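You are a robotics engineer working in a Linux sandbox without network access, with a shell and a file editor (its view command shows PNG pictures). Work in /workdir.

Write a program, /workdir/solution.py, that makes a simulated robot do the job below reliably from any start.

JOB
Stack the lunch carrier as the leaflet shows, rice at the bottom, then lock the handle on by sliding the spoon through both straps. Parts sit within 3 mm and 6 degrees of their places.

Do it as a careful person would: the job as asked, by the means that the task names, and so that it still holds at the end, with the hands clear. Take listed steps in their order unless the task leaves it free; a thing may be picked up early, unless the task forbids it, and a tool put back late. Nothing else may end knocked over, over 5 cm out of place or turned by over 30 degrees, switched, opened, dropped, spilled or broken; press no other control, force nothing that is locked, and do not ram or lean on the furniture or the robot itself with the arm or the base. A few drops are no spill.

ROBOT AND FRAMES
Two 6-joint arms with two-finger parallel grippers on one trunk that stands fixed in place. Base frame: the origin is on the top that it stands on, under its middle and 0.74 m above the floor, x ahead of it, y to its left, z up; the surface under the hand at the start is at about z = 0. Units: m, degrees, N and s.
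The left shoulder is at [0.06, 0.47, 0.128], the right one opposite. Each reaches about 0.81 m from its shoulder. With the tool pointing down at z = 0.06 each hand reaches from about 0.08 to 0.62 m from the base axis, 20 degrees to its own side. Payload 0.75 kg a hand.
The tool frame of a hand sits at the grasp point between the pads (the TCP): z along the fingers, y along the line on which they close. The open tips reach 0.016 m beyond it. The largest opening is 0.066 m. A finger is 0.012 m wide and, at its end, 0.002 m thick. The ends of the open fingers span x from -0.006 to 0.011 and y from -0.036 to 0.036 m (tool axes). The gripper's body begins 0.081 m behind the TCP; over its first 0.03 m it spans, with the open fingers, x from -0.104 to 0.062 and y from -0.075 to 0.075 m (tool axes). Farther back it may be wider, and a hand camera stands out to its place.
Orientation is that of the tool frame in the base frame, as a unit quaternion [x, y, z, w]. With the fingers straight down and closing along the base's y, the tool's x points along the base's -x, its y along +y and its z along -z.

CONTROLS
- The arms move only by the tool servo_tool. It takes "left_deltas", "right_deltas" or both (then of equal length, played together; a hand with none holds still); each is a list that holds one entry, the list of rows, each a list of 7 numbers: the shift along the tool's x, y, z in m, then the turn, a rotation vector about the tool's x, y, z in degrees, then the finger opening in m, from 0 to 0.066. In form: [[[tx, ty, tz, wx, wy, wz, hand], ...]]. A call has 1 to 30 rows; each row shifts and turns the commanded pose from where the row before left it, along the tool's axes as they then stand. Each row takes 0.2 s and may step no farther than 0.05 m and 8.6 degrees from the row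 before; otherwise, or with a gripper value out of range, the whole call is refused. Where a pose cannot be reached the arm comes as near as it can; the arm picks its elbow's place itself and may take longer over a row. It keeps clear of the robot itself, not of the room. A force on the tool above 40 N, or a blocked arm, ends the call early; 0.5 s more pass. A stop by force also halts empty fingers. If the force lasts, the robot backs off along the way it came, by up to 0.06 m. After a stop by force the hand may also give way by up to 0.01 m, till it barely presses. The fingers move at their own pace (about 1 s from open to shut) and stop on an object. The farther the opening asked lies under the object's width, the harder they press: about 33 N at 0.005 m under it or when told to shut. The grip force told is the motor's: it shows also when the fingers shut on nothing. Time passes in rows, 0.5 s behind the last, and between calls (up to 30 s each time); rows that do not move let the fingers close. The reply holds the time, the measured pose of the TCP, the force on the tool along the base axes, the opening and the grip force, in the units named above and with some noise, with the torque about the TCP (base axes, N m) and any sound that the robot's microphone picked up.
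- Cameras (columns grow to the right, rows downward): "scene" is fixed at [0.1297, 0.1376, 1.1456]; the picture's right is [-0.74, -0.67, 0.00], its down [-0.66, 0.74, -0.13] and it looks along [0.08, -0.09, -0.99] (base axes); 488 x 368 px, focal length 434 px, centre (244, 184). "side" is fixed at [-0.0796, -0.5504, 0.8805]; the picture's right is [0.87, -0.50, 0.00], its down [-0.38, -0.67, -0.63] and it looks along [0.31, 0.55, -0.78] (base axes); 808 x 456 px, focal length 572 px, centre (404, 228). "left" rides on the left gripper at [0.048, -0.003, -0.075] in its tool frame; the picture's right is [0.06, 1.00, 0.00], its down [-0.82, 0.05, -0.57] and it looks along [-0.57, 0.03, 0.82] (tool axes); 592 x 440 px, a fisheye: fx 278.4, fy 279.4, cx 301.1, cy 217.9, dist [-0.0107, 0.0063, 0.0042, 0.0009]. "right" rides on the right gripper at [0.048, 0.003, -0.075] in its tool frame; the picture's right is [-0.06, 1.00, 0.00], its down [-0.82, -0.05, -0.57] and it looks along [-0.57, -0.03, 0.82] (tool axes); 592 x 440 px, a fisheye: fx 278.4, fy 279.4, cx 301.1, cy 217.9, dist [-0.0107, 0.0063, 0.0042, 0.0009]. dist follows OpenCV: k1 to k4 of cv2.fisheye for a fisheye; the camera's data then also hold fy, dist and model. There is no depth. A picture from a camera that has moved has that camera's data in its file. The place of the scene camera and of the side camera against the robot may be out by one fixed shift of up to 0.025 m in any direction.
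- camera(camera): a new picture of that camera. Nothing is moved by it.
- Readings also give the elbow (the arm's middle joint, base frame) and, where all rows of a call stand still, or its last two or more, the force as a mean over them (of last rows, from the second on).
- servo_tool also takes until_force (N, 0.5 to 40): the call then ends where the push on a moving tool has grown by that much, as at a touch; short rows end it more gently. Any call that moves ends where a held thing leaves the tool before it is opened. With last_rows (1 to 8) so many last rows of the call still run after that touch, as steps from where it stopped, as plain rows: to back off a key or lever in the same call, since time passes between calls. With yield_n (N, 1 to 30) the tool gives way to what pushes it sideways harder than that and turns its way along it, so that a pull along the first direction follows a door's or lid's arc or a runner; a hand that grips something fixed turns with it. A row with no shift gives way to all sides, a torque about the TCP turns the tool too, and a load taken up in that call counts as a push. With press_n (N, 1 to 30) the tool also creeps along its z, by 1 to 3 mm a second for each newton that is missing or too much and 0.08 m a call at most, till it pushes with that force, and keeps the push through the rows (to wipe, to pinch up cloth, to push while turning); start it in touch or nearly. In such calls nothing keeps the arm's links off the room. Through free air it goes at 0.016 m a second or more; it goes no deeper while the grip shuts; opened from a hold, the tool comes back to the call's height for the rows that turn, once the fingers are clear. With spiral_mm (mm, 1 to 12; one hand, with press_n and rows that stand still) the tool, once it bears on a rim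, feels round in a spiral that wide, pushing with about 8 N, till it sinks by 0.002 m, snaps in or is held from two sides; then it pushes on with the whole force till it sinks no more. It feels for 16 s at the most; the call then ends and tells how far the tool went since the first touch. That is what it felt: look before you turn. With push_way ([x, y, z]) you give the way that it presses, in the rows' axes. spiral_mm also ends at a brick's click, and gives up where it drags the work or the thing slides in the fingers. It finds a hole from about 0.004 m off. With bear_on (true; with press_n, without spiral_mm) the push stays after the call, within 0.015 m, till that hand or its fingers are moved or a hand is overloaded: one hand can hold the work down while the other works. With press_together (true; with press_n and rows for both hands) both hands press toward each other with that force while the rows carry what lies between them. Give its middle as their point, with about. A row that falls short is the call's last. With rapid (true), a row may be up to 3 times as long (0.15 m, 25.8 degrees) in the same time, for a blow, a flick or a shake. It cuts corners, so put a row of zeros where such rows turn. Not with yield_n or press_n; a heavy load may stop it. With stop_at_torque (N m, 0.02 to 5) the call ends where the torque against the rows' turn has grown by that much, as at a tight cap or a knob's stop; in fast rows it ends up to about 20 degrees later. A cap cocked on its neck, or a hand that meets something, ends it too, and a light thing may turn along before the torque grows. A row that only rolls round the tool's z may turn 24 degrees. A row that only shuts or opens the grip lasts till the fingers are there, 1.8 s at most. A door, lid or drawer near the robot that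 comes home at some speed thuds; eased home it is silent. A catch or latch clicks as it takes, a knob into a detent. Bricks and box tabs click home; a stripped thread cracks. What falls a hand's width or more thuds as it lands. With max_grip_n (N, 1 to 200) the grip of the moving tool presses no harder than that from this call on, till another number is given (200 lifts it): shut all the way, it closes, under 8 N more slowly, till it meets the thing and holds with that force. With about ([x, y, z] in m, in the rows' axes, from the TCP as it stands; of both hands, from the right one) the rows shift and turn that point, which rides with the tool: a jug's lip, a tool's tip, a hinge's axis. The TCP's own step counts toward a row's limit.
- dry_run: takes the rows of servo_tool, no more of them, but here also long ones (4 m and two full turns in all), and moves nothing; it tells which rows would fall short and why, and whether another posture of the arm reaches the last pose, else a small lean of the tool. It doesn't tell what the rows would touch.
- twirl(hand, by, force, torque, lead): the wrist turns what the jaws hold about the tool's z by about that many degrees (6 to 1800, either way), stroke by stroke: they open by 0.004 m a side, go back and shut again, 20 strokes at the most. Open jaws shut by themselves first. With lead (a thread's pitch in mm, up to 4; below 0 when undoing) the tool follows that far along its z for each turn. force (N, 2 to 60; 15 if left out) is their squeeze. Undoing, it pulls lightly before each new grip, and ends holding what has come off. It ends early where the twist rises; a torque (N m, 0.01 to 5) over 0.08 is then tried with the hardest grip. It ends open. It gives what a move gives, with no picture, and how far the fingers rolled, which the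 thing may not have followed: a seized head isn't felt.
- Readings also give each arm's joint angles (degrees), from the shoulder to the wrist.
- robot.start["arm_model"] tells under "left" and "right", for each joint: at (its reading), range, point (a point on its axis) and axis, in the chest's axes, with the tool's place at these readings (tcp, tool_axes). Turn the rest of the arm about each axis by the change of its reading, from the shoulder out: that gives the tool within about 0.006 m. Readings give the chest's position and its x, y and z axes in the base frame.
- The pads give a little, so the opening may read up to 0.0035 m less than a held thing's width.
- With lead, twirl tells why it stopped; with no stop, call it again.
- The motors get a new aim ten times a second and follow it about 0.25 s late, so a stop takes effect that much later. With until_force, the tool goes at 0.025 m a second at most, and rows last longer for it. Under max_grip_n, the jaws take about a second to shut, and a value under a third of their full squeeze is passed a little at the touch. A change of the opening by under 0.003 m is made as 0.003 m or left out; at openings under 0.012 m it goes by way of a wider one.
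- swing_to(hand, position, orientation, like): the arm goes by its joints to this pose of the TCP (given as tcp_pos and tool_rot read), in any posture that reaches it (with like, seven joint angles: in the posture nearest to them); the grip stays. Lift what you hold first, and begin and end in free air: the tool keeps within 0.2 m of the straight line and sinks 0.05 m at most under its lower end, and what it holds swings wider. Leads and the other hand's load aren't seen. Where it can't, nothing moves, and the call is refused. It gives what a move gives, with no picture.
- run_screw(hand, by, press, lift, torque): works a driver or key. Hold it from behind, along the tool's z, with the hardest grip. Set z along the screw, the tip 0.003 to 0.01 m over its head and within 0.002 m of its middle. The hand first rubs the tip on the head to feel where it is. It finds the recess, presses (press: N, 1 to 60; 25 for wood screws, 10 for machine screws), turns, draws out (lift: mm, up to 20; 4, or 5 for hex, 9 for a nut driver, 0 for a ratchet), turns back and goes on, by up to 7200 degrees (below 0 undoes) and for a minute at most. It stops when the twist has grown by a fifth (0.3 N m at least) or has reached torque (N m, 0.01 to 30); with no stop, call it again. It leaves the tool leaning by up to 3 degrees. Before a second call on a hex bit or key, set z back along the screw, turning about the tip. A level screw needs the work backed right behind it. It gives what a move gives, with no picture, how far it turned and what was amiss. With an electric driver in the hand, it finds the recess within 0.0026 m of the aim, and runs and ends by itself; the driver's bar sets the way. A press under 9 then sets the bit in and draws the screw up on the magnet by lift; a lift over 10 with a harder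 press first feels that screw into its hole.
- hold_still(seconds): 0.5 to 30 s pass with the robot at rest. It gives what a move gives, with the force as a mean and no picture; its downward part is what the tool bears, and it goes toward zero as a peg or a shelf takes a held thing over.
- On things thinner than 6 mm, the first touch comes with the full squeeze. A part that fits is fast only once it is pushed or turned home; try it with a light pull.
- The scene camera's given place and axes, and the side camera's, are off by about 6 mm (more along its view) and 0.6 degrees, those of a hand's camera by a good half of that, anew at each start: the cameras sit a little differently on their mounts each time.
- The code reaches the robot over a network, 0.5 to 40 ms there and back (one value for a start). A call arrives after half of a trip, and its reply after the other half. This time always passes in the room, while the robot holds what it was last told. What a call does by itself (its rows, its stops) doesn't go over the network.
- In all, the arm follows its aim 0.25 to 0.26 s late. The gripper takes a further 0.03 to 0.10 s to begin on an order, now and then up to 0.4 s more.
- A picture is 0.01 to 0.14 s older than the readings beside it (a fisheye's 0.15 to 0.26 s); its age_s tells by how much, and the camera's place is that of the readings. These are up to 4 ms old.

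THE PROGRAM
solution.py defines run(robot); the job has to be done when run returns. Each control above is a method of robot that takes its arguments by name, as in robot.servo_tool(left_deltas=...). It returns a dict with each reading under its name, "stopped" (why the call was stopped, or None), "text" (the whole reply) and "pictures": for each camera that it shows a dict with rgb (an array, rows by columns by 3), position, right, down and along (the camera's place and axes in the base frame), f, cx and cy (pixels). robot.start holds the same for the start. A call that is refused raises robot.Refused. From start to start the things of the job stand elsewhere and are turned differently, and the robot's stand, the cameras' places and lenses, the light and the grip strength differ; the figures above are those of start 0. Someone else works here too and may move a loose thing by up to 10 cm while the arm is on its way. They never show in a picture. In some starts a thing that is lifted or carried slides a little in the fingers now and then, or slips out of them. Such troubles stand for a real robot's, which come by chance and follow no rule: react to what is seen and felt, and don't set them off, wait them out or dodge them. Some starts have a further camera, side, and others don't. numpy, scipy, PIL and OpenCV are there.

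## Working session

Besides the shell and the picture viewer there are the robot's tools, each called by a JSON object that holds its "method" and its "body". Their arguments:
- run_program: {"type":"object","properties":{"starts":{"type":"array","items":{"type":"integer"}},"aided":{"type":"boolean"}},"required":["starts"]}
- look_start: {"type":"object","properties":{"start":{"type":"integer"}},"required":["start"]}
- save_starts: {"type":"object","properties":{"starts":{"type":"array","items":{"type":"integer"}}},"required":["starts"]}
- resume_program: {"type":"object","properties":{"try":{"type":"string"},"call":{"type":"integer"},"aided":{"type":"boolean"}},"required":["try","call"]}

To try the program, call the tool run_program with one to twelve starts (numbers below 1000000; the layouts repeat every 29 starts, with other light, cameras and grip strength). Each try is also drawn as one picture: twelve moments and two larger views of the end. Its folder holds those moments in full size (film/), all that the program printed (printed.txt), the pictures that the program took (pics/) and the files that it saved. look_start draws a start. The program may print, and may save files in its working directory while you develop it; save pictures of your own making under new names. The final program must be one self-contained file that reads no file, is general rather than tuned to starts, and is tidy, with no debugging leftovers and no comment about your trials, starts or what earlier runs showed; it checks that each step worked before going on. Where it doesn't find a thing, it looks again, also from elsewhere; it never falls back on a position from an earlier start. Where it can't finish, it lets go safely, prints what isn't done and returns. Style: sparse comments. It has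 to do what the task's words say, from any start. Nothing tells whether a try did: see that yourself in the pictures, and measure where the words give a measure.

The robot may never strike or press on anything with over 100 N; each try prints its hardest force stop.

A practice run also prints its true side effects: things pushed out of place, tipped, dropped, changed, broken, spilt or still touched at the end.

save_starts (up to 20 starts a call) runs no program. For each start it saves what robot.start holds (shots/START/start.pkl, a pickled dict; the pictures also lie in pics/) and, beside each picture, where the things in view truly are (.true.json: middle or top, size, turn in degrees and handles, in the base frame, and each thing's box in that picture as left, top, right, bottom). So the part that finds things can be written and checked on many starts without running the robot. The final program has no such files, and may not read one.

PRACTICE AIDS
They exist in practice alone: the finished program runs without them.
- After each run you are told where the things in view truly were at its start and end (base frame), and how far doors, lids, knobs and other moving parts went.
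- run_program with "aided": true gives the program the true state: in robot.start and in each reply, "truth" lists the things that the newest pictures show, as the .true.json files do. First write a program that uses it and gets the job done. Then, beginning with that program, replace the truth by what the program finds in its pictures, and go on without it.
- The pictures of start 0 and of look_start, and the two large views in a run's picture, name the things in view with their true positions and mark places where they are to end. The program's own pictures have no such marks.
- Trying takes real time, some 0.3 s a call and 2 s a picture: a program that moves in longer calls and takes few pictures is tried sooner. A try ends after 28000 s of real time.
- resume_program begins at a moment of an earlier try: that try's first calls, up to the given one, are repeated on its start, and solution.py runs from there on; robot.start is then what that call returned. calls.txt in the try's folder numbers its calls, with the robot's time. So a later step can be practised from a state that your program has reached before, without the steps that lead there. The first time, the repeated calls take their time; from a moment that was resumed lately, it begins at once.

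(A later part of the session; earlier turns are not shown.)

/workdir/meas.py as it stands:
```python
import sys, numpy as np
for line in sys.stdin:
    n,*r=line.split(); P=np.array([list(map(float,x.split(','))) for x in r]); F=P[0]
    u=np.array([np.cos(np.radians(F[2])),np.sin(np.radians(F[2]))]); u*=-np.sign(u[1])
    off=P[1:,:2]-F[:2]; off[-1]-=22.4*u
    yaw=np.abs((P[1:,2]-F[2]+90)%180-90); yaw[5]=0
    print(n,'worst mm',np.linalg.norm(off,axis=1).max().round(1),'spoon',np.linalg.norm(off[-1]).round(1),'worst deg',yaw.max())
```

View /workdir/runs/041_start2981/film.png

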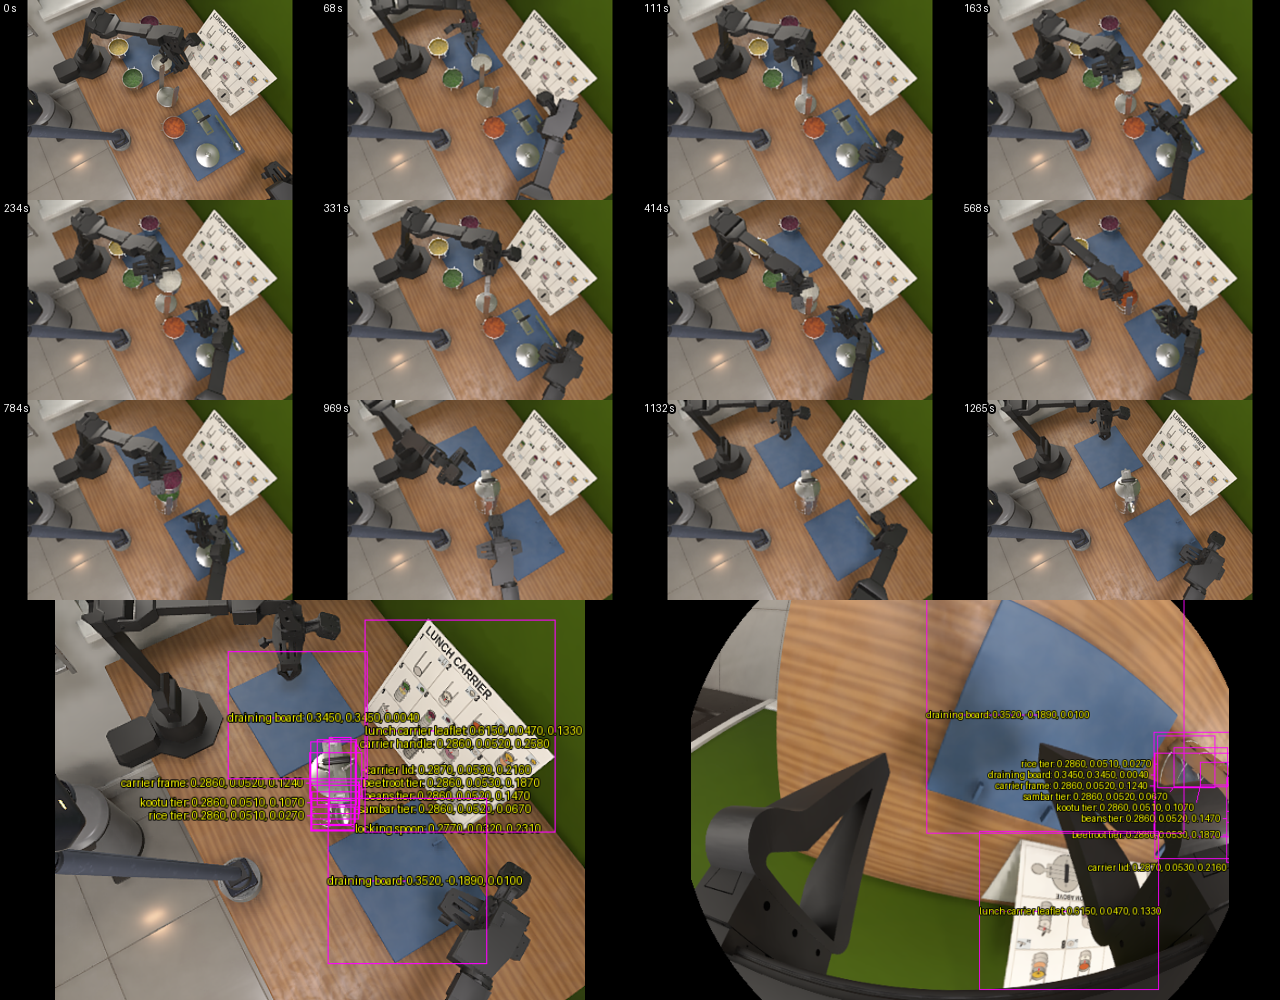

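{"method": "run_program", "body": {"starts": [2992,2993,2994,2995,2996,2997,2998,2999,3000,3001,3002,3003]}}

```text
start 2992: the program ran to its end; ended at 933 s after 581 calls; force stops 0; side effects: none; picture: runs/042_start2992/film.png
truly, at the start (base frame, m): carrier frame middle [0.31, 0.08, 0.124], turned -90.0 degrees; rice tier middle [0.449, 0.18, 0.029], turned 174.0 degrees; sambar tier middle [0.273, -0.105, 0.031], turned -90.0 degrees; kootu tier middle [0.23, 0.513, 0.029], turned 109.0 degrees; beans tier middle [0.267, 0.235, 0.031], turned -75.0 degrees; beetroot tier middle [0.49, 0.478, 0.029], turned -161.0 degrees; carrier lid middle [0.248, -0.265, 0.02], turned -152.0 degrees; carrier handle middle [0.385, -0.115, 0.037], turned -90.0 degrees; locking spoon middle [0.453, -0.223, 0.019], turned -90.0 degrees; draining board middle [0.345, -0.185, 0.01], turned -90.0 degrees; lunch carrier leaflet middle [0.642, 0.077, 0.133], turned -90.0 degrees; draining board middle [0.345, 0.345, 0.004], turned -90.0 degrees
truly, at the end (base frame, m): carrier frame middle [0.286, 0.054, 0.124], turned -113.0 degrees; rice tier middle [0.286, 0.053, 0.027], turned -113.0 degrees; sambar tier middle [0.286, 0.052, 0.067], turned 67.0 degrees; kootu tier middle [0.287, 0.053, 0.107], turned -113.0 degrees; beans tier middle [0.286, 0.053, 0.147], turned 67.0 degrees; beetroot tier middle [0.285, 0.053, 0.187], turned -113.0 degrees; carrier lid middle [0.285, 0.054, 0.216], turned 5.0 degrees; carrier handle middle [0.286, 0.054, 0.258], turned -114.0 degrees; locking spoon middle [0.277, 0.034, 0.231], turned -114.0 degrees; draining board middle [0.345, 0.345, 0.004], turned -90.0 degrees; draining board middle [0.345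, -0.185, 0.01], turned -90.0 degrees; lunch carrier leaflet middle [0.642, 0.077, 0.133], turned -90.0 degrees
the sambar is not where it was
the left arm stopped in row 11 (left hand): the held thing left the tool; the commanded pose is now the measured one
the carrier is stacked and locked

start 2993: the program ran to its end; ended at 936 s after 569 calls; force stops 0; side effects: none; picture: runs/042_start2993/film.png
truly, at the start (base frame, m): carrier frame middle [0.31, 0.08, 0.124], turned -90.0 degrees; rice tier middle [0.421, 0.28, 0.031], turned -97.0 degrees; sambar tier middle [0.232, -0.139, 0.031], turned -172.0 degrees; kootu tier middle [0.239, 0.486, 0.031], turned 148.0 degrees; beans tier middle [0.287, 0.284, 0.031], turned 70.0 degrees; beetroot tier middle [0.45, 0.462, 0.031], turned 19.0 degrees; carrier lid middle [0.322, -0.334, 0.02], turned 78.0 degrees; carrier handle middle [0.417, -0.051, 0.037], turned -177.0 degrees; locking spoon middle [0.456, -0.234, 0.019], turned -89.0 degrees; draining board middle [0.347, -0.199, 0.01], turned -89.0 degrees; lunch carrier leaflet middle [0.636, 0.146, 0.133], turned -88.0 degrees; draining board middle [0.359, 0.368, 0.004], turned -97.0 degrees
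truly, at the end (base frame, m): carrier frame middle [0.282, 0.041, 0.124], turned -113.0 degrees; rice tier middle [0.281, 0.04, 0.027], turned 66.0 degrees; sambar tier middle [0.282, 0.04, 0.067], turned 66.0 degrees; kootu tier middle [0.282, 0.039, 0.107], turned -113.0 degrees; beans tier middle [0.282, 0.039, 0.147], turned -114.0 degrees; beetroot tier middle [0.281, 0.039, 0.187], turned -113.0 degrees; carrier lid middle [0.281, 0.039, 0.216], turned 43.0 degrees; carrier handle middle [0.281, 0.04, 0.258], turned -114.0 degrees; locking spoon middle [0.272, 0.019, 0.231], turned -114.0 degrees; draining board middle [0.359, 0.367, 0.004], turned -97.0 degrees; draining board middle [0.347, -0.199, 0.01], turned -89.0 degrees; lunch carrier leaflet middle [0.636, 0.146, 0.133], turned -88.0 degrees
the left arm stopped in row 9 (left hand): the held thing left the tool; the commanded pose is now the measured one
the left arm stopped in row 10 (left hand): the held thing left the tool; the commanded pose is now the measured one
the carrier is stacked and locked

start 2994: the program ran to its end; ended at 823 s after 511 calls; force stops 0; side effects: none; picture: runs/042_start2994/film.png
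truly, at the start (base frame, m): carrier frame middle [0.273, 0.081, 0.124], turned 169.0 degrees; rice tier middle [0.433, 0.205, 0.031], turned -77.0 degrees; sambar tier middle [0.229, -0.119, 0.031], turned 93.0 degrees; kootu tier middle [0.273, 0.425, 0.031], turned -90.0 degrees; beans tier middle [0.197, 0.245, 0.029], turned -46.0 degrees; beetroot tier middle [0.426, 0.499, 0.031], turned 149.0 degrees; carrier lid middle [0.332, -0.298, 0.02], turned 145.0 degrees; carrier handle middle [0.372, -0.115, 0.037], turned -85.0 degrees; locking spoon middle [0.449, -0.217, 0.019], turned -85.0 degrees; draining board middle [0.338, -0.188, 0.01], turned -85.0 degrees; lunch carrier leaflet middle [0.633, 0.1, 0.133], turned -89.0 degrees; draining board middle [0.345, 0.345, 0.004], turned -90.0 degrees
truly, at the end (base frame, m): carrier frame middle [0.283, 0.041, 0.124], turned -114.0 degrees; rice tier middle [0.284, 0.04, 0.027], turned -113.0 degrees; sambar tier middle [0.284, 0.04, 0.067], turned 66.0 degrees; kootu tier middle [0.283, 0.04, 0.107], turned 67.0 degrees; beans tier middle [0.284, 0.04, 0.147], turned -113.0 degrees; beetroot tier middle [0.283, 0.04, 0.187], turned 67.0 degrees; carrier lid middle [0.284, 0.039, 0.216], turned -133.0 degrees; carrier handle middle [0.283, 0.041, 0.258], turned -114.0 degrees; locking spoon middle [0.275, 0.022, 0.231], turned -114.0 degrees; draining board middle [0.345, 0.345, 0.004], turned -90.0 degrees; draining board middle [0.338, -0.188, 0.01], turned -85.0 degrees; draining board middle [0.35, -0.38, -0.176], turned -90.0 degrees; lunch carrier leaflet middle [0.633, 0.1, 0.133], turned -89.0 degrees
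the carrier is stacked and locked

start 2995: the program ran to its end; ended at 859 s after 527 calls; force stops 0; side effects: none; picture: runs/042_start2995/film.png
truly, at the start (base frame, m): carrier frame middle [0.323, 0.075, 0.124], turned 84.0 degrees; rice tier middle [0.427, 0.243, 0.031], turned 27.0 degrees; sambar tier middle [0.239, -0.097, 0.031], turned -11.0 degrees; kootu tier middle [0.256, 0.48, 0.031], turned -150.0 degrees; beans tier middle [0.216, 0.279, 0.031], turned -173.0 degrees; beetroot tier middle [0.48, 0.42, 0.03], turned 117.0 degrees; carrier lid middle [0.246, -0.256, 0.02], turned 126.0 degrees; carrier handle middle [0.385, -0.115, 0.037], turned -90.0 degrees; locking spoon middle [0.453, -0.223, 0.019], turned -90.0 degrees; draining board middle [0.345, -0.185, 0.01], turned -90.0 degrees; draining board middle [0.338, 0.345, 0.004], turned -90.0 degrees; lunch carrier leaflet middle [0.633, 0.083, 0.133], turned -91.0 degrees
truly, at the end (base frame, m): carrier frame middle [0.281, 0.054, 0.124], turned 67.0 degrees; rice tier middle [0.281, 0.053, 0.027], turned -113.0 degrees; sambar tier middle [0.282, 0.053, 0.067], turned 67.0 degrees; kootu tier middle [0.281, 0.052, 0.107], turned -113.0 degrees; beans tier middle [0.28, 0.053, 0.147], turned 67.0 degrees; beetroot tier middle [0.28, 0.054, 0.187], turned 67.0 degrees; carrier lid middle [0.28, 0.055, 0.216], turned 176.0 degrees; carrier handle middle [0.28, 0.054, 0.258], turned -113.0 degrees; locking spoon middle [0.271, 0.034, 0.231], turned -113.0 degrees; draining board middle [0.338, 0.345, 0.004], turned -90.0 degrees; draining board middle [0.345, -0.185, 0.01], turned -90.0 degrees; lunch carrier leaflet middle [0.633, 0.083, 0.133],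 turned -91.0 degrees
the carrier is stacked and locked

start 2996: the program ran to its end; ended at 767 s after 468 calls; force stops 0; side effects: none; picture: runs/042_start2996/film.png
truly, at the start (base frame, m): carrier frame middle [0.31, 0.08, 0.124], turned -90.0 degrees; rice tier middle [0.435, 0.257, 0.031], turned -94.0 degrees; sambar tier middle [0.223, -0.063, 0.031], turned -176.0 degrees; kootu tier middle [0.239, 0.461, 0.031], turned -38.0 degrees; beans tier middle [0.295, 0.228, 0.031], turned -5.0 degrees; beetroot tier middle [0.416, 0.457, 0.031], turned 61.0 degrees; carrier lid middle [0.262, -0.318, 0.02], turned -87.0 degrees; carrier handle middle [0.385, -0.115, 0.037], turned -90.0 degrees; locking spoon middle [0.453, -0.223, 0.019], turned -90.0 degrees; draining board middle [0.345, -0.185, 0.01], turned -90.0 degrees; draining board middle [0.368, 0.341, 0.004], turned -94.0 degrees; lunch carrier leaflet middle [0.636, 0.099, 0.133], turned -91.0 degrees
truly, at the end (base frame, m): carrier frame middle [0.28, 0.049, 0.124], turned -113.0 degrees; rice tier middle [0.28, 0.048, 0.027], turned -113.0 degrees; sambar tier middle [0.281, 0.048, 0.067], turned 66.0 degrees; kootu tier middle [0.28, 0.047, 0.107], turned 66.0 degrees; beans tier middle [0.28, 0.048, 0.147], turned 66.0 degrees; beetroot tier middle [0.279, 0.048, 0.187], turned 67.0 degrees; carrier lid middle [0.279, 0.049, 0.216], turned -4.0 degrees; carrier handle middle [0.279, 0.049, 0.258], turned -113.0 degrees; locking spoon middle [0.271, 0.027, 0.231], turned -113.0 degrees; draining board middle [0.368, 0.341, 0.004], turned -94.0 degrees; draining board middle [0.345, -0.185, 0.01], turned -90.0 degrees; lunch carrier leaflet middle [0.636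, 0.099, 0.133], turned -91.0 degrees
the carrier is stacked and locked

start 2997: the program ran to its end; ended at 723 s after 453 calls; force stops 0; side effects: none; picture: runs/042_start2997/film.png
truly, at the start (base frame, m): carrier frame middle [0.279, 0.084, 0.124], turned -145.0 degrees; rice tier middle [0.454, 0.205, 0.031], turned -86.0 degrees; sambar tier middle [0.246, -0.12, 0.031], turned -172.0 degrees; kootu tier middle [0.355, 0.385, 0.031], turned -18.0 degrees; beans tier middle [0.188, 0.29, 0.027], turned -165.0 degrees; beetroot tier middle [0.458, 0.422, 0.031], turned 157.0 degrees; carrier lid middle [0.257, -0.289, 0.02], turned 14.0 degrees; carrier handle middle [0.394, -0.115, 0.037], turned -92.0 degrees; locking spoon middle [0.458, -0.225, 0.019], turned -92.0 degrees; draining board middle [0.352, -0.183, 0.01], turned -92.0 degrees; lunch carrier leaflet middle [0.641, 0.078, 0.133], turned -89.0 degrees; draining board middle [0.352, 0.345, 0.004], turned -88.0 degrees
truly, at the end (base frame, m): carrier frame middle [0.283, 0.061, 0.124], turned -113.0 degrees; rice tier middle [0.284, 0.061, 0.027], turned -113.0 degrees; sambar tier middle [0.284, 0.061, 0.067], turned -113.0 degrees; kootu tier middle [0.284, 0.061, 0.107], turned -113.0 degrees; beans tier middle [0.284, 0.061, 0.147], turned 67.0 degrees; beetroot tier middle [0.283, 0.061, 0.187], turned 67.0 degrees; carrier lid middle [0.282, 0.062, 0.216], turned -171.0 degrees; carrier handle middle [0.283, 0.06, 0.258], turned -113.0 degrees; locking spoon middle [0.274, 0.039, 0.231], turned -113.0 degrees; draining board middle [0.352, 0.345, 0.004], turned -88.0 degrees; draining board middle [0.352, -0.183, 0.01], turned -92.0 degrees; lunch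 carrier leaflet middle [0.641, 0.078, 0.133], turned -89.0 degrees
the carrier is stacked and locked

start 2998: the program ran to its end; ended at 748 s after 454 calls; force stops 0; side effects: none; picture: runs/042_start2998/film.png
truly, at the start (base frame, m): carrier frame middle [0.25, 0.112, 0.124], turned 99.0 degrees; rice tier middle [0.444, 0.212, 0.031], turned 75.0 degrees; sambar tier middle [0.214, -0.073, 0.031], turned -42.0 degrees; kootu tier middle [0.276, 0.469, 0.031], turned 149.0 degrees; beans tier middle [0.268, 0.28, 0.031], turned -92.0 degrees; beetroot tier middle [0.464, 0.409, 0.031], turned 48.0 degrees; carrier lid middle [0.241, -0.283, 0.02], turned -155.0 degrees; carrier handle middle [0.385, -0.115, 0.037], turned -90.0 degrees; locking spoon middle [0.453, -0.222, 0.019], turned -90.0 degrees; draining board middle [0.345, -0.185, 0.01], turned -90.0 degrees; draining board middle [0.343, 0.357, 0.004], turned -92.0 degrees; lunch carrier leaflet middle [0.643, 0.056, 0.133], turned -91.0 degrees
truly, at the end (base frame, m): carrier frame middle [0.28, 0.054, 0.124], turned 67.0 degrees; rice tier middle [0.281, 0.054, 0.027], turned 67.0 degrees; sambar tier middle [0.28, 0.054, 0.067], turned -113.0 degrees; kootu tier middle [0.28, 0.053, 0.107], turned -113.0 degrees; beans tier middle [0.281, 0.053, 0.147], turned -113.0 degrees; beetroot tier middle [0.281, 0.053, 0.187], turned -113.0 degrees; carrier lid middle [0.28, 0.054, 0.216], turned 20.0 degrees; carrier handle middle [0.279, 0.053, 0.258], turned -113.0 degrees; locking spoon middle [0.27, 0.033, 0.231], turned -113.0 degrees; draining board middle [0.343, 0.357, 0.004], turned -92.0 degrees; draining board middle [0.345, -0.185, 0.01], turned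 -90.0 degrees; lunch carrier leaflet middle [0.643, 0.056, 0.133], turned -91.0 degrees
the carrier is stacked and locked

start 2999: the program ran to its end; ended at 908 s after 545 calls; force stops 0; side effects: none; picture: runs/042_start2999/film.png
truly, at the start (base frame, m): carrier frame middle [0.304, 0.096, 0.124], turned 84.0 degrees; rice tier middle [0.448, 0.28, 0.031], turned 7.0 degrees; sambar tier middle [0.216, -0.09, 0.031], turned -35.0 degrees; kootu tier middle [0.286, 0.426, 0.031], turned -91.0 degrees; beans tier middle [0.241, 0.262, 0.031], turned -68.0 degrees; beetroot tier middle [0.485, 0.493, 0.031], turned 139.0 degrees; carrier lid middle [0.34, -0.304, 0.02], turned 6.0 degrees; carrier handle middle [0.371, -0.104, 0.037], turned -87.0 degrees; locking spoon middle [0.444, -0.208, 0.019], turned -87.0 degrees; draining board middle [0.334, -0.176, 0.01], turned -87.0 degrees; lunch carrier leaflet middle [0.63, 0.08, 0.133], turned -90.0 degrees; draining board middle [0.357, 0.345, 0.004], turned -91.0 degrees
truly, at the end (base frame, m): carrier frame middle [0.282, 0.062, 0.124], turned 67.0 degrees; rice tier middle [0.282, 0.061, 0.027], turned -113.0 degrees; sambar tier middle [0.282, 0.06, 0.067], turned -113.0 degrees; kootu tier middle [0.283, 0.062, 0.107], turned -113.0 degrees; beans tier middle [0.282, 0.06, 0.147], turned 67.0 degrees; beetroot tier middle [0.282, 0.06, 0.187], turned -113.0 degrees; carrier lid middle [0.283, 0.061, 0.216], turned 147.0 degrees; carrier handle middle [0.282, 0.062, 0.258], turned -113.0 degrees; locking spoon middle [0.273, 0.042, 0.231], turned -113.0 degrees; draining board middle [0.357, 0.345, 0.004], turned -91.0 degrees; draining board middle [0.334, -0.176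, 0.01], turned -87.0 degrees; lunch carrier leaflet middle [0.63, 0.08, 0.133], turned -90.0 degrees
the left arm stopped in row 8 (left hand): the held thing left the tool; the commanded pose is now the measured one
the right arm stopped in row 8 (right hand): the held thing left the tool; the commanded pose is now the measured one
the carrier is stacked and locked

start 3000: the program ran to its end; ended at 712 s after 437 calls; force stops 0; side effects: none; picture: runs/042_start3000/film.png
truly, at the start (base frame, m): carrier frame middle [0.31, 0.08, 0.124], turned -90.0 degrees; rice tier middle [0.43, 0.263, 0.031], turned -36.0 degrees; sambar tier middle [0.204, -0.075, 0.03], turned 36.0 degrees; kootu tier middle [0.292, 0.469, 0.031], turned 171.0 degrees; beans tier middle [0.26, 0.228, 0.031], turned -87.0 degrees; beetroot tier middle [0.489, 0.433, 0.029], turned 79.0 degrees; carrier lid middle [0.261, -0.296, 0.02], turned 123.0 degrees; carrier handle middle [0.385, -0.115, 0.037], turned -90.0 degrees; locking spoon middle [0.453, -0.223, 0.019], turned -90.0 degrees; draining board middle [0.345, -0.185, 0.01], turned -90.0 degrees; draining board middle [0.345, 0.345, 0.004], turned -90.0 degrees; lunch carrier leaflet middle [0.633, 0.083, 0.133], turned -89.0 degrees
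truly, at the end (base frame, m): carrier frame middle [0.282, 0.054, 0.124], turned -112.0 degrees; rice tier middle [0.282, 0.054, 0.027], turned 68.0 degrees; sambar tier middle [0.282, 0.053, 0.067], turned 68.0 degrees; kootu tier middle [0.282, 0.053, 0.107], turned -112.0 degrees; beans tier middle [0.282, 0.053, 0.147], turned 68.0 degrees; beetroot tier middle [0.282, 0.054, 0.187], turned 68.0 degrees; carrier lid middle [0.282, 0.055, 0.216], turned -48.0 degrees; carrier handle middle [0.282, 0.054, 0.258], turned -112.0 degrees; locking spoon middle [0.273, 0.034, 0.231], turned -112.0 degrees; draining board middle [0.345, 0.345, 0.004], turned -90.0 degrees; draining board middle [0.345, -0.185, 0.01], turned -90.0 degrees; lunch carrier leaflet middle [0.633, 0.083, 0.133], turned -89.0 degrees
the carrier is stacked and locked

start 3001: the program ran to its end; ended at 922 s after 603 calls; force stops 0; side effects: none; picture: runs/042_start3001/film.png
truly, at the start (base frame, m): carrier frame middle [0.272, 0.084, 0.124], turned 111.0 degrees; rice tier middle [0.417, 0.265, 0.031], turned -90.0 degrees; sambar tier middle [0.283, -0.088, 0.031], turned -94.0 degrees; kootu tier middle [0.239, 0.505, 0.03], turned 24.0 degrees; beans tier middle [0.196, 0.263, 0.029], turned 89.0 degrees; beetroot tier middle [0.463, 0.434, 0.031], turned 65.0 degrees; carrier lid middle [0.24, -0.251, 0.02], turned 56.0 degrees; carrier handle middle [0.394, -0.106, 0.037], turned -94.0 degrees; locking spoon middle [0.455, -0.218, 0.019], turned -94.0 degrees; lunch carrier leaflet middle [0.625, 0.097, 0.133], turned -86.0 degrees; draining board middle [0.345, 0.345, 0.004], turned -90.0 degrees; draining board middle [0.349, -0.173, 0.01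], turned -94.0 degrees
truly, at the end (base frame, m): carrier frame middle [0.281, 0.073, 0.124], turned 68.0 degrees; rice tier middle [0.281, 0.071, 0.027], turned 68.0 degrees; sambar tier middle [0.282, 0.071, 0.067], turned -112.0 degrees; kootu tier middle [0.281, 0.071, 0.107], turned 68.0 degrees; beans tier middle [0.281, 0.072, 0.147], turned -112.0 degrees; beetroot tier middle [0.28, 0.072, 0.187], turned 68.0 degrees; carrier lid middle [0.281, 0.073, 0.216], turned 154.0 degrees; carrier handle middle [0.28, 0.072, 0.258], turned -112.0 degrees; locking spoon middle [0.273, 0.05, 0.231], turned -113.0 degrees; draining board middle [0.345, 0.345, 0.004], turned -90.0 degrees; draining board middle [0.349, -0.173, 0.01], turned -94.0 degrees; lunch carrier leaflet middle [0.625, 0.097, 0.133], turned -86.0 degrees
the spoon is caught on its way in
the spoon is caught on its way in
the carrier is stacked and locked

start 3002: the program ran to its end; ended at 769 s after 480 calls; force stops 0; side effects: none; picture: runs/042_start3002/film.png
truly, at the start (base frame, m): carrier frame middle [0.251, 0.074, 0.124], turned 24.0 degrees; rice tier middle [0.412, 0.242, 0.031], turned -105.0 degrees; sambar tier middle [0.225, -0.142, 0.031], turned -178.0 degrees; kootu tier middle [0.309, 0.511, 0.03], turned -6.0 degrees; beans tier middle [0.26, 0.272, 0.031], turned -92.0 degrees; beetroot tier middle [0.48, 0.469, 0.03], turned -87.0 degrees; carrier lid middle [0.358, -0.344, 0.02], turned 8.0 degrees; carrier handle middle [0.369, -0.119, 0.037], turned -82.0 degrees; locking spoon middle [0.452, -0.216, 0.019], turned -82.0 degrees; draining board middle [0.34, -0.194, 0.01], turned -82.0 degrees; lunch carrier leaflet middle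 [0.639, 0.102, 0.133], turned -91.0 degrees; draining board middle [0.334, 0.35, 0.004], turned -92.0 degrees
truly, at the end (base frame, m): carrier frame middle [0.288, 0.041, 0.124], turned 66.0 degrees; rice tier middle [0.288, 0.04, 0.027], turned -114.0 degrees; sambar tier middle [0.287, 0.039, 0.067], turned 66.0 degrees; kootu tier middle [0.288, 0.039, 0.107], turned 67.0 degrees; beans tier middle [0.287, 0.04, 0.147], turned 66.0 degrees; beetroot tier middle [0.286, 0.04, 0.187], turned 66.0 degrees; carrier lid middle [0.287, 0.04, 0.216], turned -88.0 degrees; carrier handle middle [0.287, 0.04, 0.258], turned -114.0 degrees; locking spoon middle [0.277, 0.02, 0.231], turned -113.0 degrees; draining board middle [0.334, 0.35, 0.004], turned -92.0 degrees; draining board middle [0.34, -0.194, 0.01], turned -82.0 degrees; lunch carrier leaflet middle [0.639, 0.102, 0.133], turned -91.0 degrees
the carrier is stacked and locked

start 3003: the program ran to its end; ended at 803 s after 488 calls; force stops 0; side effects: none; picture: runs/042_start3003/film.png
truly, at the start (base frame, m): carrier frame middle [0.21, 0.133, 0.124], turned 9.0 degrees; rice tier middle [0.367, 0.101, 0.023], turned 91.0 degrees; sambar tier middle [0.149, -0.055, 0.029], turned -176.0 degrees; kootu tier middle [0.248, 0.538, 0.031], turned -146.0 degrees; beans tier middle [0.247, 0.315, 0.031], turned 49.0 degrees; beetroot tier middle [0.44, 0.546, 0.03], turned -40.0 degrees; carrier lid middle [0.241, -0.284, 0.02], turned -164.0 degrees; carrier handle middle [0.335, -0.065, 0.037], turned -90.0 degrees; locking spoon middle [0.403, -0.172, 0.019], turned -90.0 degrees; draining board middle [0.295, -0.135, 0.01], turned -90.0 degrees; lunch carrier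 leaflet middle [0.58, 0.13, 0.133], turned -90.0 degrees; draining board middle [0.315, 0.419, 0.004], turned -83.0 degrees
truly, at the end (base frame, m): carrier frame middle [0.211, 0.109, 0.124], turned 76.0 degrees; rice tier middle [0.211, 0.108, 0.027], turned -103.0 degrees; sambar tier middle [0.211, 0.107, 0.067], turned -104.0 degrees; kootu tier middle [0.211, 0.108, 0.107], turned 76.0 degrees; beans tier middle [0.212, 0.108, 0.147], turned -104.0 degrees; beetroot tier middle [0.211, 0.109, 0.187], turned 76.0 degrees; carrier lid middle [0.212, 0.109, 0.216], turned -87.0 degrees; carrier handle middle [0.211, 0.11, 0.258], turned -104.0 degrees; locking spoon middle [0.206, 0.087, 0.231], turned -103.0 degrees; draining board middle [0.315, 0.419, 0.004], turned -83.0 degrees; draining board middle [0.295, -0.135, 0.01], turned -90.0 degrees; lunch carrier leaflet middle [0.58, 0.13, 0.133], turned -90.0 degrees
the spoon does not sit in its place
the carrier is stacked and locked
```

{"method": "run_program", "body": {"starts": [3004,3005,3006,3007,3008]}}

```text
start 3004: the program ran to its end; ended at 838 s after 501 calls; force stops 0; side effects: none; picture: runs/043_start3004/film.png
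truly, at the start (base frame, m): carrier frame middle [0.352, 0.08, 0.124], turned -11.0 degrees; rice tier middle [0.417, 0.265, 0.031], turned -90.0 degrees; sambar tier middle [0.254, -0.085, 0.031], turned -107.0 degrees; kootu tier middle [0.253, 0.402, 0.031], turned 1.0 degrees; beans tier middle [0.201, 0.218, 0.029], turned -83.0 degrees; beetroot tier middle [0.45, 0.51, 0.029], turned 107.0 degrees; carrier lid middle [0.347, -0.273, 0.02], turned 115.0 degrees; carrier handle middle [0.385, -0.115, 0.037], turned -90.0 degrees; locking spoon middle [0.453, -0.222, 0.019], turned -90.0 degrees; draining board middle [0.345, -0.185, 0.01], turned -90.0 degrees; lunch carrier leaflet middle [0.621, 0.14, 0.133], turned -86.0 degrees; draining board middle [0.345, 0.345, 0.004], turned -90.0 degrees
truly, at the end (base frame, m): carrier frame middle [0.275, 0.048, 0.124], turned 68.0 degrees; rice tier middle [0.275, 0.047, 0.027], turned -113.0 degrees; sambar tier middle [0.276, 0.046, 0.067], turned -112.0 degrees; kootu tier middle [0.275, 0.046, 0.107], turned -112.0 degrees; beans tier middle [0.275, 0.047, 0.147], turned -112.0 degrees; beetroot tier middle [0.274, 0.048, 0.187], turned 68.0 degrees; carrier lid middle [0.275, 0.048, 0.216], turned -120.0 degrees; carrier handle middle [0.275, 0.048, 0.258], turned -112.0 degrees; locking spoon middle [0.268, 0.028, 0.231], turned -112.0 degrees; draining board middle [0.345, 0.345, 0.004], turned -90.0 degrees; draining board middle [0.345, -0.185, 0.01], turned -90.0 degrees; lunch carrier leaflet middle [0.621, 0.14, 0.133], turned -86.0 degrees
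the beetroot does not sit in its place
the carrier is stacked and locked

start 3005: the program ran to its end; ended at 865 s after 518 calls; force stops 0; side effects: none; picture: runs/043_start3005/film.png
truly, at the start (base frame, m): carrier frame middle [0.333, 0.097, 0.124], turned -72.0 degrees; rice tier middle [0.412, 0.276, 0.031], turned -87.0 degrees; sambar tier middle [0.222, -0.1, 0.031], turned -6.0 degrees; kootu tier middle [0.285, 0.452, 0.031], turned -125.0 degrees; beans tier middle [0.23, 0.269, 0.031], turned 120.0 degrees; beetroot tier middle [0.476, 0.499, 0.029], turned 154.0 degrees; carrier lid middle [0.265, -0.338, 0.02], turned -16.0 degrees; carrier handle middle [0.361, -0.072, 0.037], turned 98.0 degrees; locking spoon middle [0.449, -0.228, 0.019], turned -88.0 degrees; draining board middle [0.34, -0.194, 0.01], turned -88.0 degrees; lunch carrier leaflet middle [0.615, 0.158, 0.133], turned -84.0 degrees; draining board middle [0.336, 0.352, 0.004], turned -87.0 degrees
truly, at the end (base frame, m): carrier frame middle [0.271, 0.042, 0.124], turned -113.0 degrees; rice tier middle [0.271, 0.042, 0.027], turned -113.0 degrees; sambar tier middle [0.271, 0.042, 0.067], turned 67.0 degrees; kootu tier middle [0.271, 0.042, 0.107], turned -113.0 degrees; beans tier middle [0.271, 0.041, 0.147], turned -113.0 degrees; beetroot tier middle [0.27, 0.042, 0.187], turned -113.0 degrees; carrier lid middle [0.271, 0.041, 0.216], turned 80.0 degrees; carrier handle middle [0.271, 0.042, 0.258], turned 67.0 degrees; locking spoon middle [0.262, 0.022, 0.231], turned -113.0 degrees; draining board middle [0.336, 0.352, 0.004], turned -87.0 degrees; draining board middle [0.34, -0.194, 0.01], turned -88.0 degrees; lunch carrier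 leaflet middle [0.615, 0.158, 0.133], turned -84.0 degrees
the rice is not where it was
the carrier is stacked and locked

start 3006: the program ran to its end; ended at 824 s after 494 calls; force stops 0; side effects: none; picture: runs/043_start3006/film.png
truly, at the start (base frame, m): carrier frame middle [0.247, 0.076, 0.124], turned 98.0 degrees; rice tier middle [0.407, 0.255, 0.031], turned -90.0 degrees; sambar tier middle [0.206, -0.079, 0.03], turned 179.0 degrees; kootu tier middle [0.26, 0.444, 0.031], turned -44.0 degrees; beans tier middle [0.236, 0.246, 0.031], turned 58.0 degrees; beetroot tier middle [0.476, 0.482, 0.03], turned 37.0 degrees; carrier lid middle [0.26, -0.314, 0.02], turned 93.0 degrees; carrier handle middle [0.385, -0.115, 0.037], turned -90.0 degrees; locking spoon middle [0.453, -0.222, 0.019], turned -90.0 degrees; draining board middle [0.345, -0.185, 0.01], turned -90.0 degrees; lunch carrier leaflet middle [0.614, 0.119, 0.133], turned -94.0 degrees; draining board middle [0.335, 0.335, 0.004], turned -90.0 degrees
truly, at the end (base frame, m): carrier frame middle [0.283, 0.052, 0.124], turned 67.0 degrees; rice tier middle [0.283, 0.051, 0.027], turned -113.0 degrees; sambar tier middle [0.283, 0.051, 0.067], turned -114.0 degrees; kootu tier middle [0.283, 0.051, 0.107], turned 66.0 degrees; beans tier middle [0.282, 0.05, 0.147], turned -114.0 degrees; beetroot tier middle [0.282, 0.051, 0.187], turned 66.0 degrees; carrier lid middle [0.283, 0.051, 0.216], turned -108.0 degrees; carrier handle middle [0.283, 0.052, 0.258], turned -114.0 degrees; locking spoon middle [0.273, 0.031, 0.231], turned -114.0 degrees; draining board middle [0.335, 0.335, 0.004], turned -90.0 degrees; draining board middle [0.345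, -0.185, 0.01], turned -90.0 degrees; lunch carrier leaflet middle [0.614, 0.119, 0.133], turned -94.0 degrees
the sambar is not where it was
the carrier is stacked and locked

start 3007: the program ran to its end; ended at 742 s after 479 calls; force stops 0; side effects: none; picture: runs/043_start3007/film.png
truly, at the start (base frame, m): carrier frame middle [0.31, 0.08, 0.124], turned -90.0 degrees; rice tier middle [0.417, 0.265, 0.031], turned -90.0 degrees; sambar tier middle [0.207, -0.093, 0.031], turned 4.0 degrees; kootu tier middle [0.236, 0.465, 0.031], turned -108.0 degrees; beans tier middle [0.179, 0.229, 0.027], turned -100.0 degrees; beetroot tier middle [0.423, 0.498, 0.031], turned -103.0 degrees; carrier lid middle [0.251, -0.284, 0.02], turned 9.0 degrees; carrier handle middle [0.376, -0.093, 0.037], turned -91.0 degrees; locking spoon middle [0.443, -0.201, 0.019], turned -91.0 degrees; draining board middle [0.335, -0.162, 0.01], turned -91.0 degrees; lunch carrier leaflet middle [0.631, 0.161, 0.133], turned -89.0 degrees; draining board middle [0.345, 0.345, 0.004], turned -90.0 degrees
truly, at the end (base frame, m): carrier frame middle [0.281, 0.08, 0.124], turned -112.0 degrees; rice tier middle [0.281, 0.08, 0.027], turned -111.0 degrees; sambar tier middle [0.281, 0.08, 0.067], turned 68.0 degrees; kootu tier middle [0.282, 0.08, 0.107], turned 69.0 degrees; beans tier middle [0.282, 0.081, 0.147], turned 68.0 degrees; beetroot tier middle [0.282, 0.082, 0.187], turned -112.0 degrees; carrier lid middle [0.282, 0.081, 0.216], turned -175.0 degrees; carrier handle middle [0.28, 0.08, 0.258], turned -112.0 degrees; locking spoon middle [0.271, 0.06, 0.231], turned -111.0 degrees; draining board middle [0.345, 0.345, 0.004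], turned -90.0 degrees; draining board middle [0.335, -0.162, 0.01], turned -91.0 degrees; lunch carrier leaflet middle [0.631, 0.161, 0.133], turned -89.0 degrees
the carrier is stacked and locked

start 3008: the program ran to its end; ended at 1076 s after 627 calls; force stops 0; side effects: none; picture: runs/043_start3008/film.png
truly, at the start (base frame, m): carrier frame middle [0.377, 0.071, 0.124], turned -6.0 degrees; rice tier middle [0.426, 0.285, 0.031], turned 179.0 degrees; sambar tier middle [0.202, -0.068, 0.03], turned -30.0 degrees; kootu tier middle [0.225, 0.423, 0.031], turned -67.0 degrees; beans tier middle [0.198, 0.202, 0.029], turned -153.0 degrees; beetroot tier middle [0.407, 0.504, 0.029], turned 56.0 degrees; carrier lid middle [0.332, -0.351, 0.019], turned -23.0 degrees; carrier handle middle [0.385, -0.115, 0.037], turned -90.0 degrees; locking spoon middle [0.453, -0.223, 0.019], turned -90.0 degrees; lunch carrier leaflet middle [0.621, 0.117, 0.133], turned -91.0 degrees; draining board middle [0.349, 0.342, 0.004], turned -92.0 degrees; draining board middle [0.345, -0.185, 0.01], turned -90.0 degrees
truly, at the end (base frame, m): carrier frame middle [0.276, 0.045, 0.124], turned 67.0 degrees; rice tier middle [0.277, 0.045, 0.027], turned 67.0 degrees; sambar tier middle [0.277, 0.044, 0.067], turned 67.0 degrees; kootu tier middle [0.276, 0.044, 0.107], turned 67.0 degrees; beans tier middle [0.276, 0.045, 0.147], turned -113.0 degrees; beetroot tier middle [0.277, 0.046, 0.187], turned 67.0 degrees; carrier lid middle [0.278, 0.047, 0.216], turned -179.0 degrees; carrier handle middle [0.277, 0.046, 0.258], turned -113.0 degrees; locking spoon middle [0.267, 0.025, 0.231], turned -113.0 degrees; draining board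 middle [0.349, 0.342, 0.004], turned -92.0 degrees; draining board middle [0.345, -0.185, 0.01], turned -90.0 degrees; lunch carrier leaflet middle [0.621, 0.117, 0.133], turned -91.0 degrees
the left arm stopped in row 8 (left hand): the held thing left the tool; the commanded pose is now the measured one
the left arm stopped in row 8 (left hand): the held thing left the tool; the commanded pose is now the measured one
the left arm stopped in row 17 (left hand): the held thing left the tool; the commanded pose is now the measured one
the left arm stopped in row 4 (left hand): the held thing left the tool; the commanded pose is now the measured one
the left arm stopped in row 8 (left hand): the held thing left the tool; the commanded pose is now the measured one
the beetroot is not where it was
the left arm stopped in row 7 (left hand): the held thing left the tool; the commanded pose is now the measured one
the carrier is stacked and locked
```

```bash
cd /workdir && python meas.py <<'E'
2992 286,54,-113 286,53,-113 286,52,67 287,53,-113 286,53,67 285,53,-113 285,54,5 286,54,-114 277,34,-114
2993 282,41,-113 281,40,66 282,40,66 282,39,-113 282,39,-114 281,39,-113 281,39,43 281,40,-114 272,19,-114
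2994 283,41,-114 284,40,-113 284,40,66 283,40,67 284,40,-113 283,40,67 284,39,-133 283,41,-114 275,22,-114
2995 281,54,67 281,53,-113 282,53,67 281,52,-113 280,53,67 280,54,67 280,55,176 280,54,-113 271,34,-113
2996 280,49,-113 280,48,-113 281,48,66 280,47,66 280,48,66 279,48,67 279,49,-4 279,49,-113 271,27,-113
2997 283,61,-113 284,61,-113 284,61,-113 284,61,-113 284,61,67 283,61,67 282,62,-171 283,60,-113 274,39,-113
2998 280,54,67 281,54,67 280,54,-113 280,53,-113 281,53,-113 281,53,-113 280,54,20 279,53,-113 270,33,-113
2999 282,62,67 282,61,-113 282,60,-113 283,62,-113 282,60,67 282,60,-113 283,61,147 282,62,-113 273,42,-113
3000 282,54,-112 282,54,68 282,53,68 282,53,-112 282,53,68 282,54,68 282,55,-48 282,54,-112 273,34,-112
3001 281,73,68 281,71,68 282,71,-112 281,71,68 281,72,-112 280,72,68 281,73,154 280,72,-112 273,50,-113
3002 288,41,66 288,40,-114 287,39,66 288,39,67 287,40,66 286,40,66 287,40,-88 287,40,-114 277,20,-113
3003 211,109,76 211,108,-103 211,107,-104 211,108,76 212,108,-104 211,109,76 212,109,-87 211,110,-104 206,87,-103
3004 275,48,68 275,47,-113 276,46,-112 275,46,-112 275,47,-112 274,48,68 275,48,-120 275,48,-112 268,28,-112
3005 271,42,-113 271,42,-113 271,42,67 271,42,-113 271,41,-113 270,42,-113 271,41,80 271,42,67 262,22,-113
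3006 283,52,67 283,51,-113 283,51,-114 283,51,66 282,50,-114 282,51,66 283,51,-108 283,52,-114 273,31,-114
3007 281,80,-112 281,80,-111 281,80,68 282,80,69 282,81,68 282,82,-112 282,81,-175 280,80,-112 271,60,-111
3008 276,45,67 277,45,67 277,44,67 276,44,67 276,45,-113 277,46,67 278,47,-179 277,46,-113 267,25,-113
E
P=$(ls runs/04[123]_*/printed.txt); for k in "left the tool" "turned in the fingers" "caught on" "does not sit" "not where it was" "still leans" "stacked and locked"; do echo "$k: $(cat $P | grep -c "$k") times in $(grep -l "$k" $P | wc -l) tries"; done
cmp solution.py final_v6.py && cmp solution.py runs/043_start3008/solution.py && echo same; grep -n "open(\|truth\|pickle\|imwrite\|imread\|note(" solution.py; grep -n "^import\|^from\|#" solution.py | cut -c1-150
```

```text
2992 worst mm 2.0 spoon 0.7 worst deg 1.0
2993 worst mm 2.2 spoon 1.9 worst deg 1.0
2994 worst mm 2.2 spoon 1.8 worst deg 1.0
2995 worst mm 2.0 spoon 1.4 worst deg 0.0
2996 worst mm 2.0 spoon 1.4 worst deg 1.0
2997 worst mm 1.4 spoon 1.4 worst deg 0.0
2998 worst mm 1.4 spoon 1.3 worst deg 0.0
2999 worst mm 2.0 spoon 0.7 worst deg 0.0
3000 worst mm 1.0 spoon 1.0 worst deg 0.0
3001 worst mm 2.3 spoon 2.3 worst deg 1.0
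3002 worst mm 2.2 spoon 2.0 worst deg 1.0
3003 worst mm 2.0 spoon 0.5 worst deg 1.0
3004 worst mm 2.2 spoon 1.6 worst deg 1.0
3005 worst mm 1.0 spoon 0.7 worst deg 0.0
3006 worst mm 2.2 spoon 1.3 worst deg 1.0
3007 worst mm 2.2 spoon 1.8 worst deg 1.0
3008 worst mm 2.8 spoon 0.7 worst deg 0.0
left the tool: 17 times in 9 tries
turned in the fingers: 7 times in 3 tries
caught on: 5 times in 2 tries
does not sit: 3 times in 3 tries
not where it was: 5 times in 5 tries
still leans: 0 times in 0 tries
stacked and locked: 29 times in 29 tries
same
5:from contextlib import contextmanager
6:from functools import cached_property
7:from itertools import combinations
9:import cv2
10:import numpy as np
11:from scipy.linalg import block_diag, eigh
12:from scipy.sparse.csgraph import dijkstra
13:from scipy.spatial import ConvexHull
14:from scipy.spatial.transform import Rotation
583:            # It lies level and keeps its roll between flat pads, which pictures tell poorly.
855:# Kept clear of: the robot's own pole and arm bases, and the table's far side.
1052:# The leaflet's order from the bottom up, with each food's hue, saturation and brightness, and how much these vary.
1290:# For each shape, the grips to choose from as (cost, tool pose in the shape's frame).
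1389:        # Off its rests the spoon lies so low that the fingertips stand on the board, which they drag along as they shut.
1479:# Where the frame stands best, how far that may be from the right shoulder, and how near ahead of the robot's pole.
1484:# The spoon's tip along the straps' line and above the handle's plate, and its dip in degrees.
```

View /workdir/runs/043_start3008/film.png

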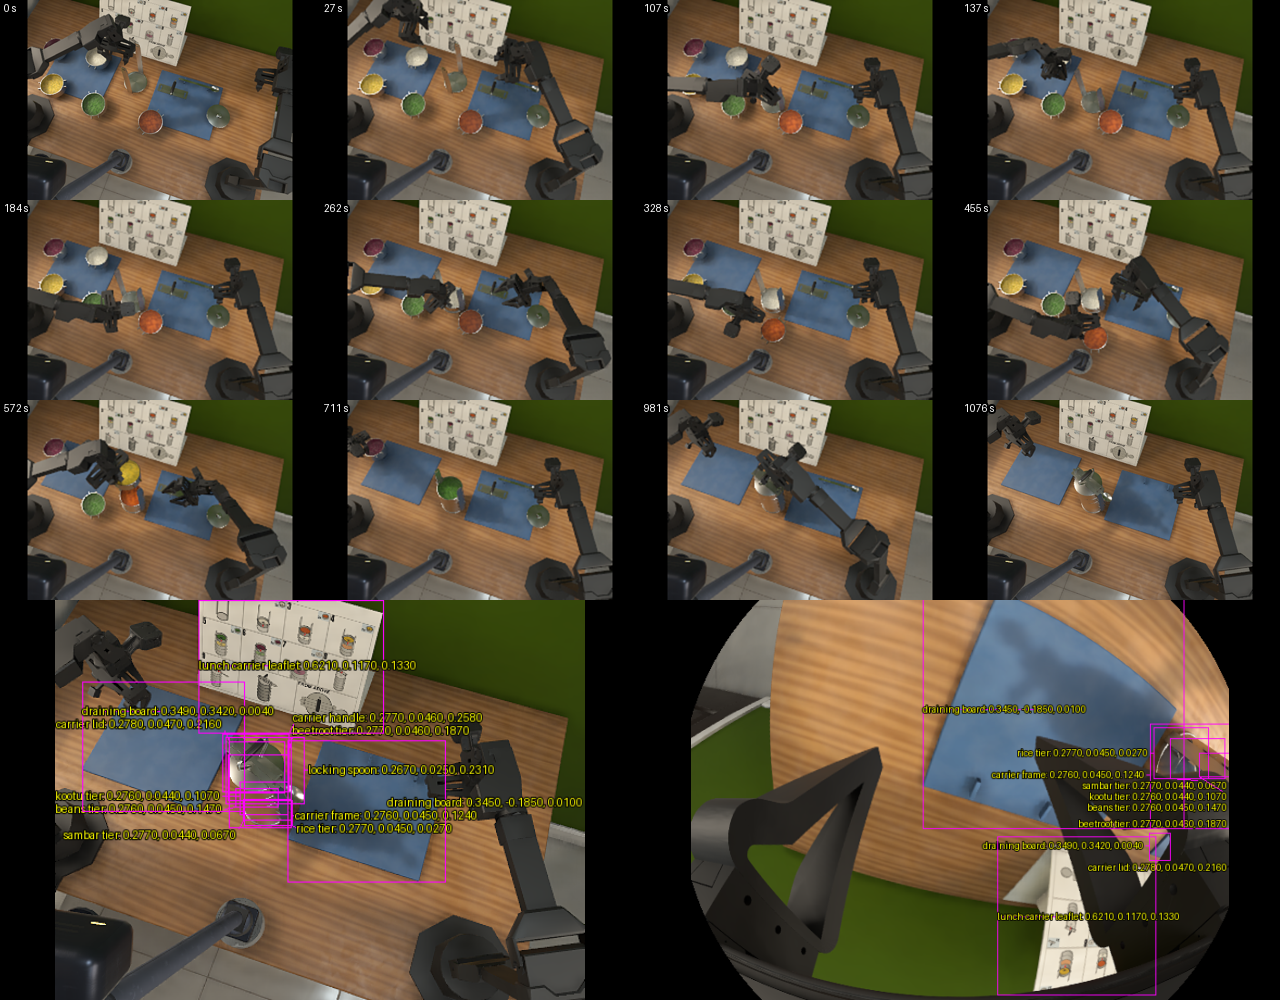

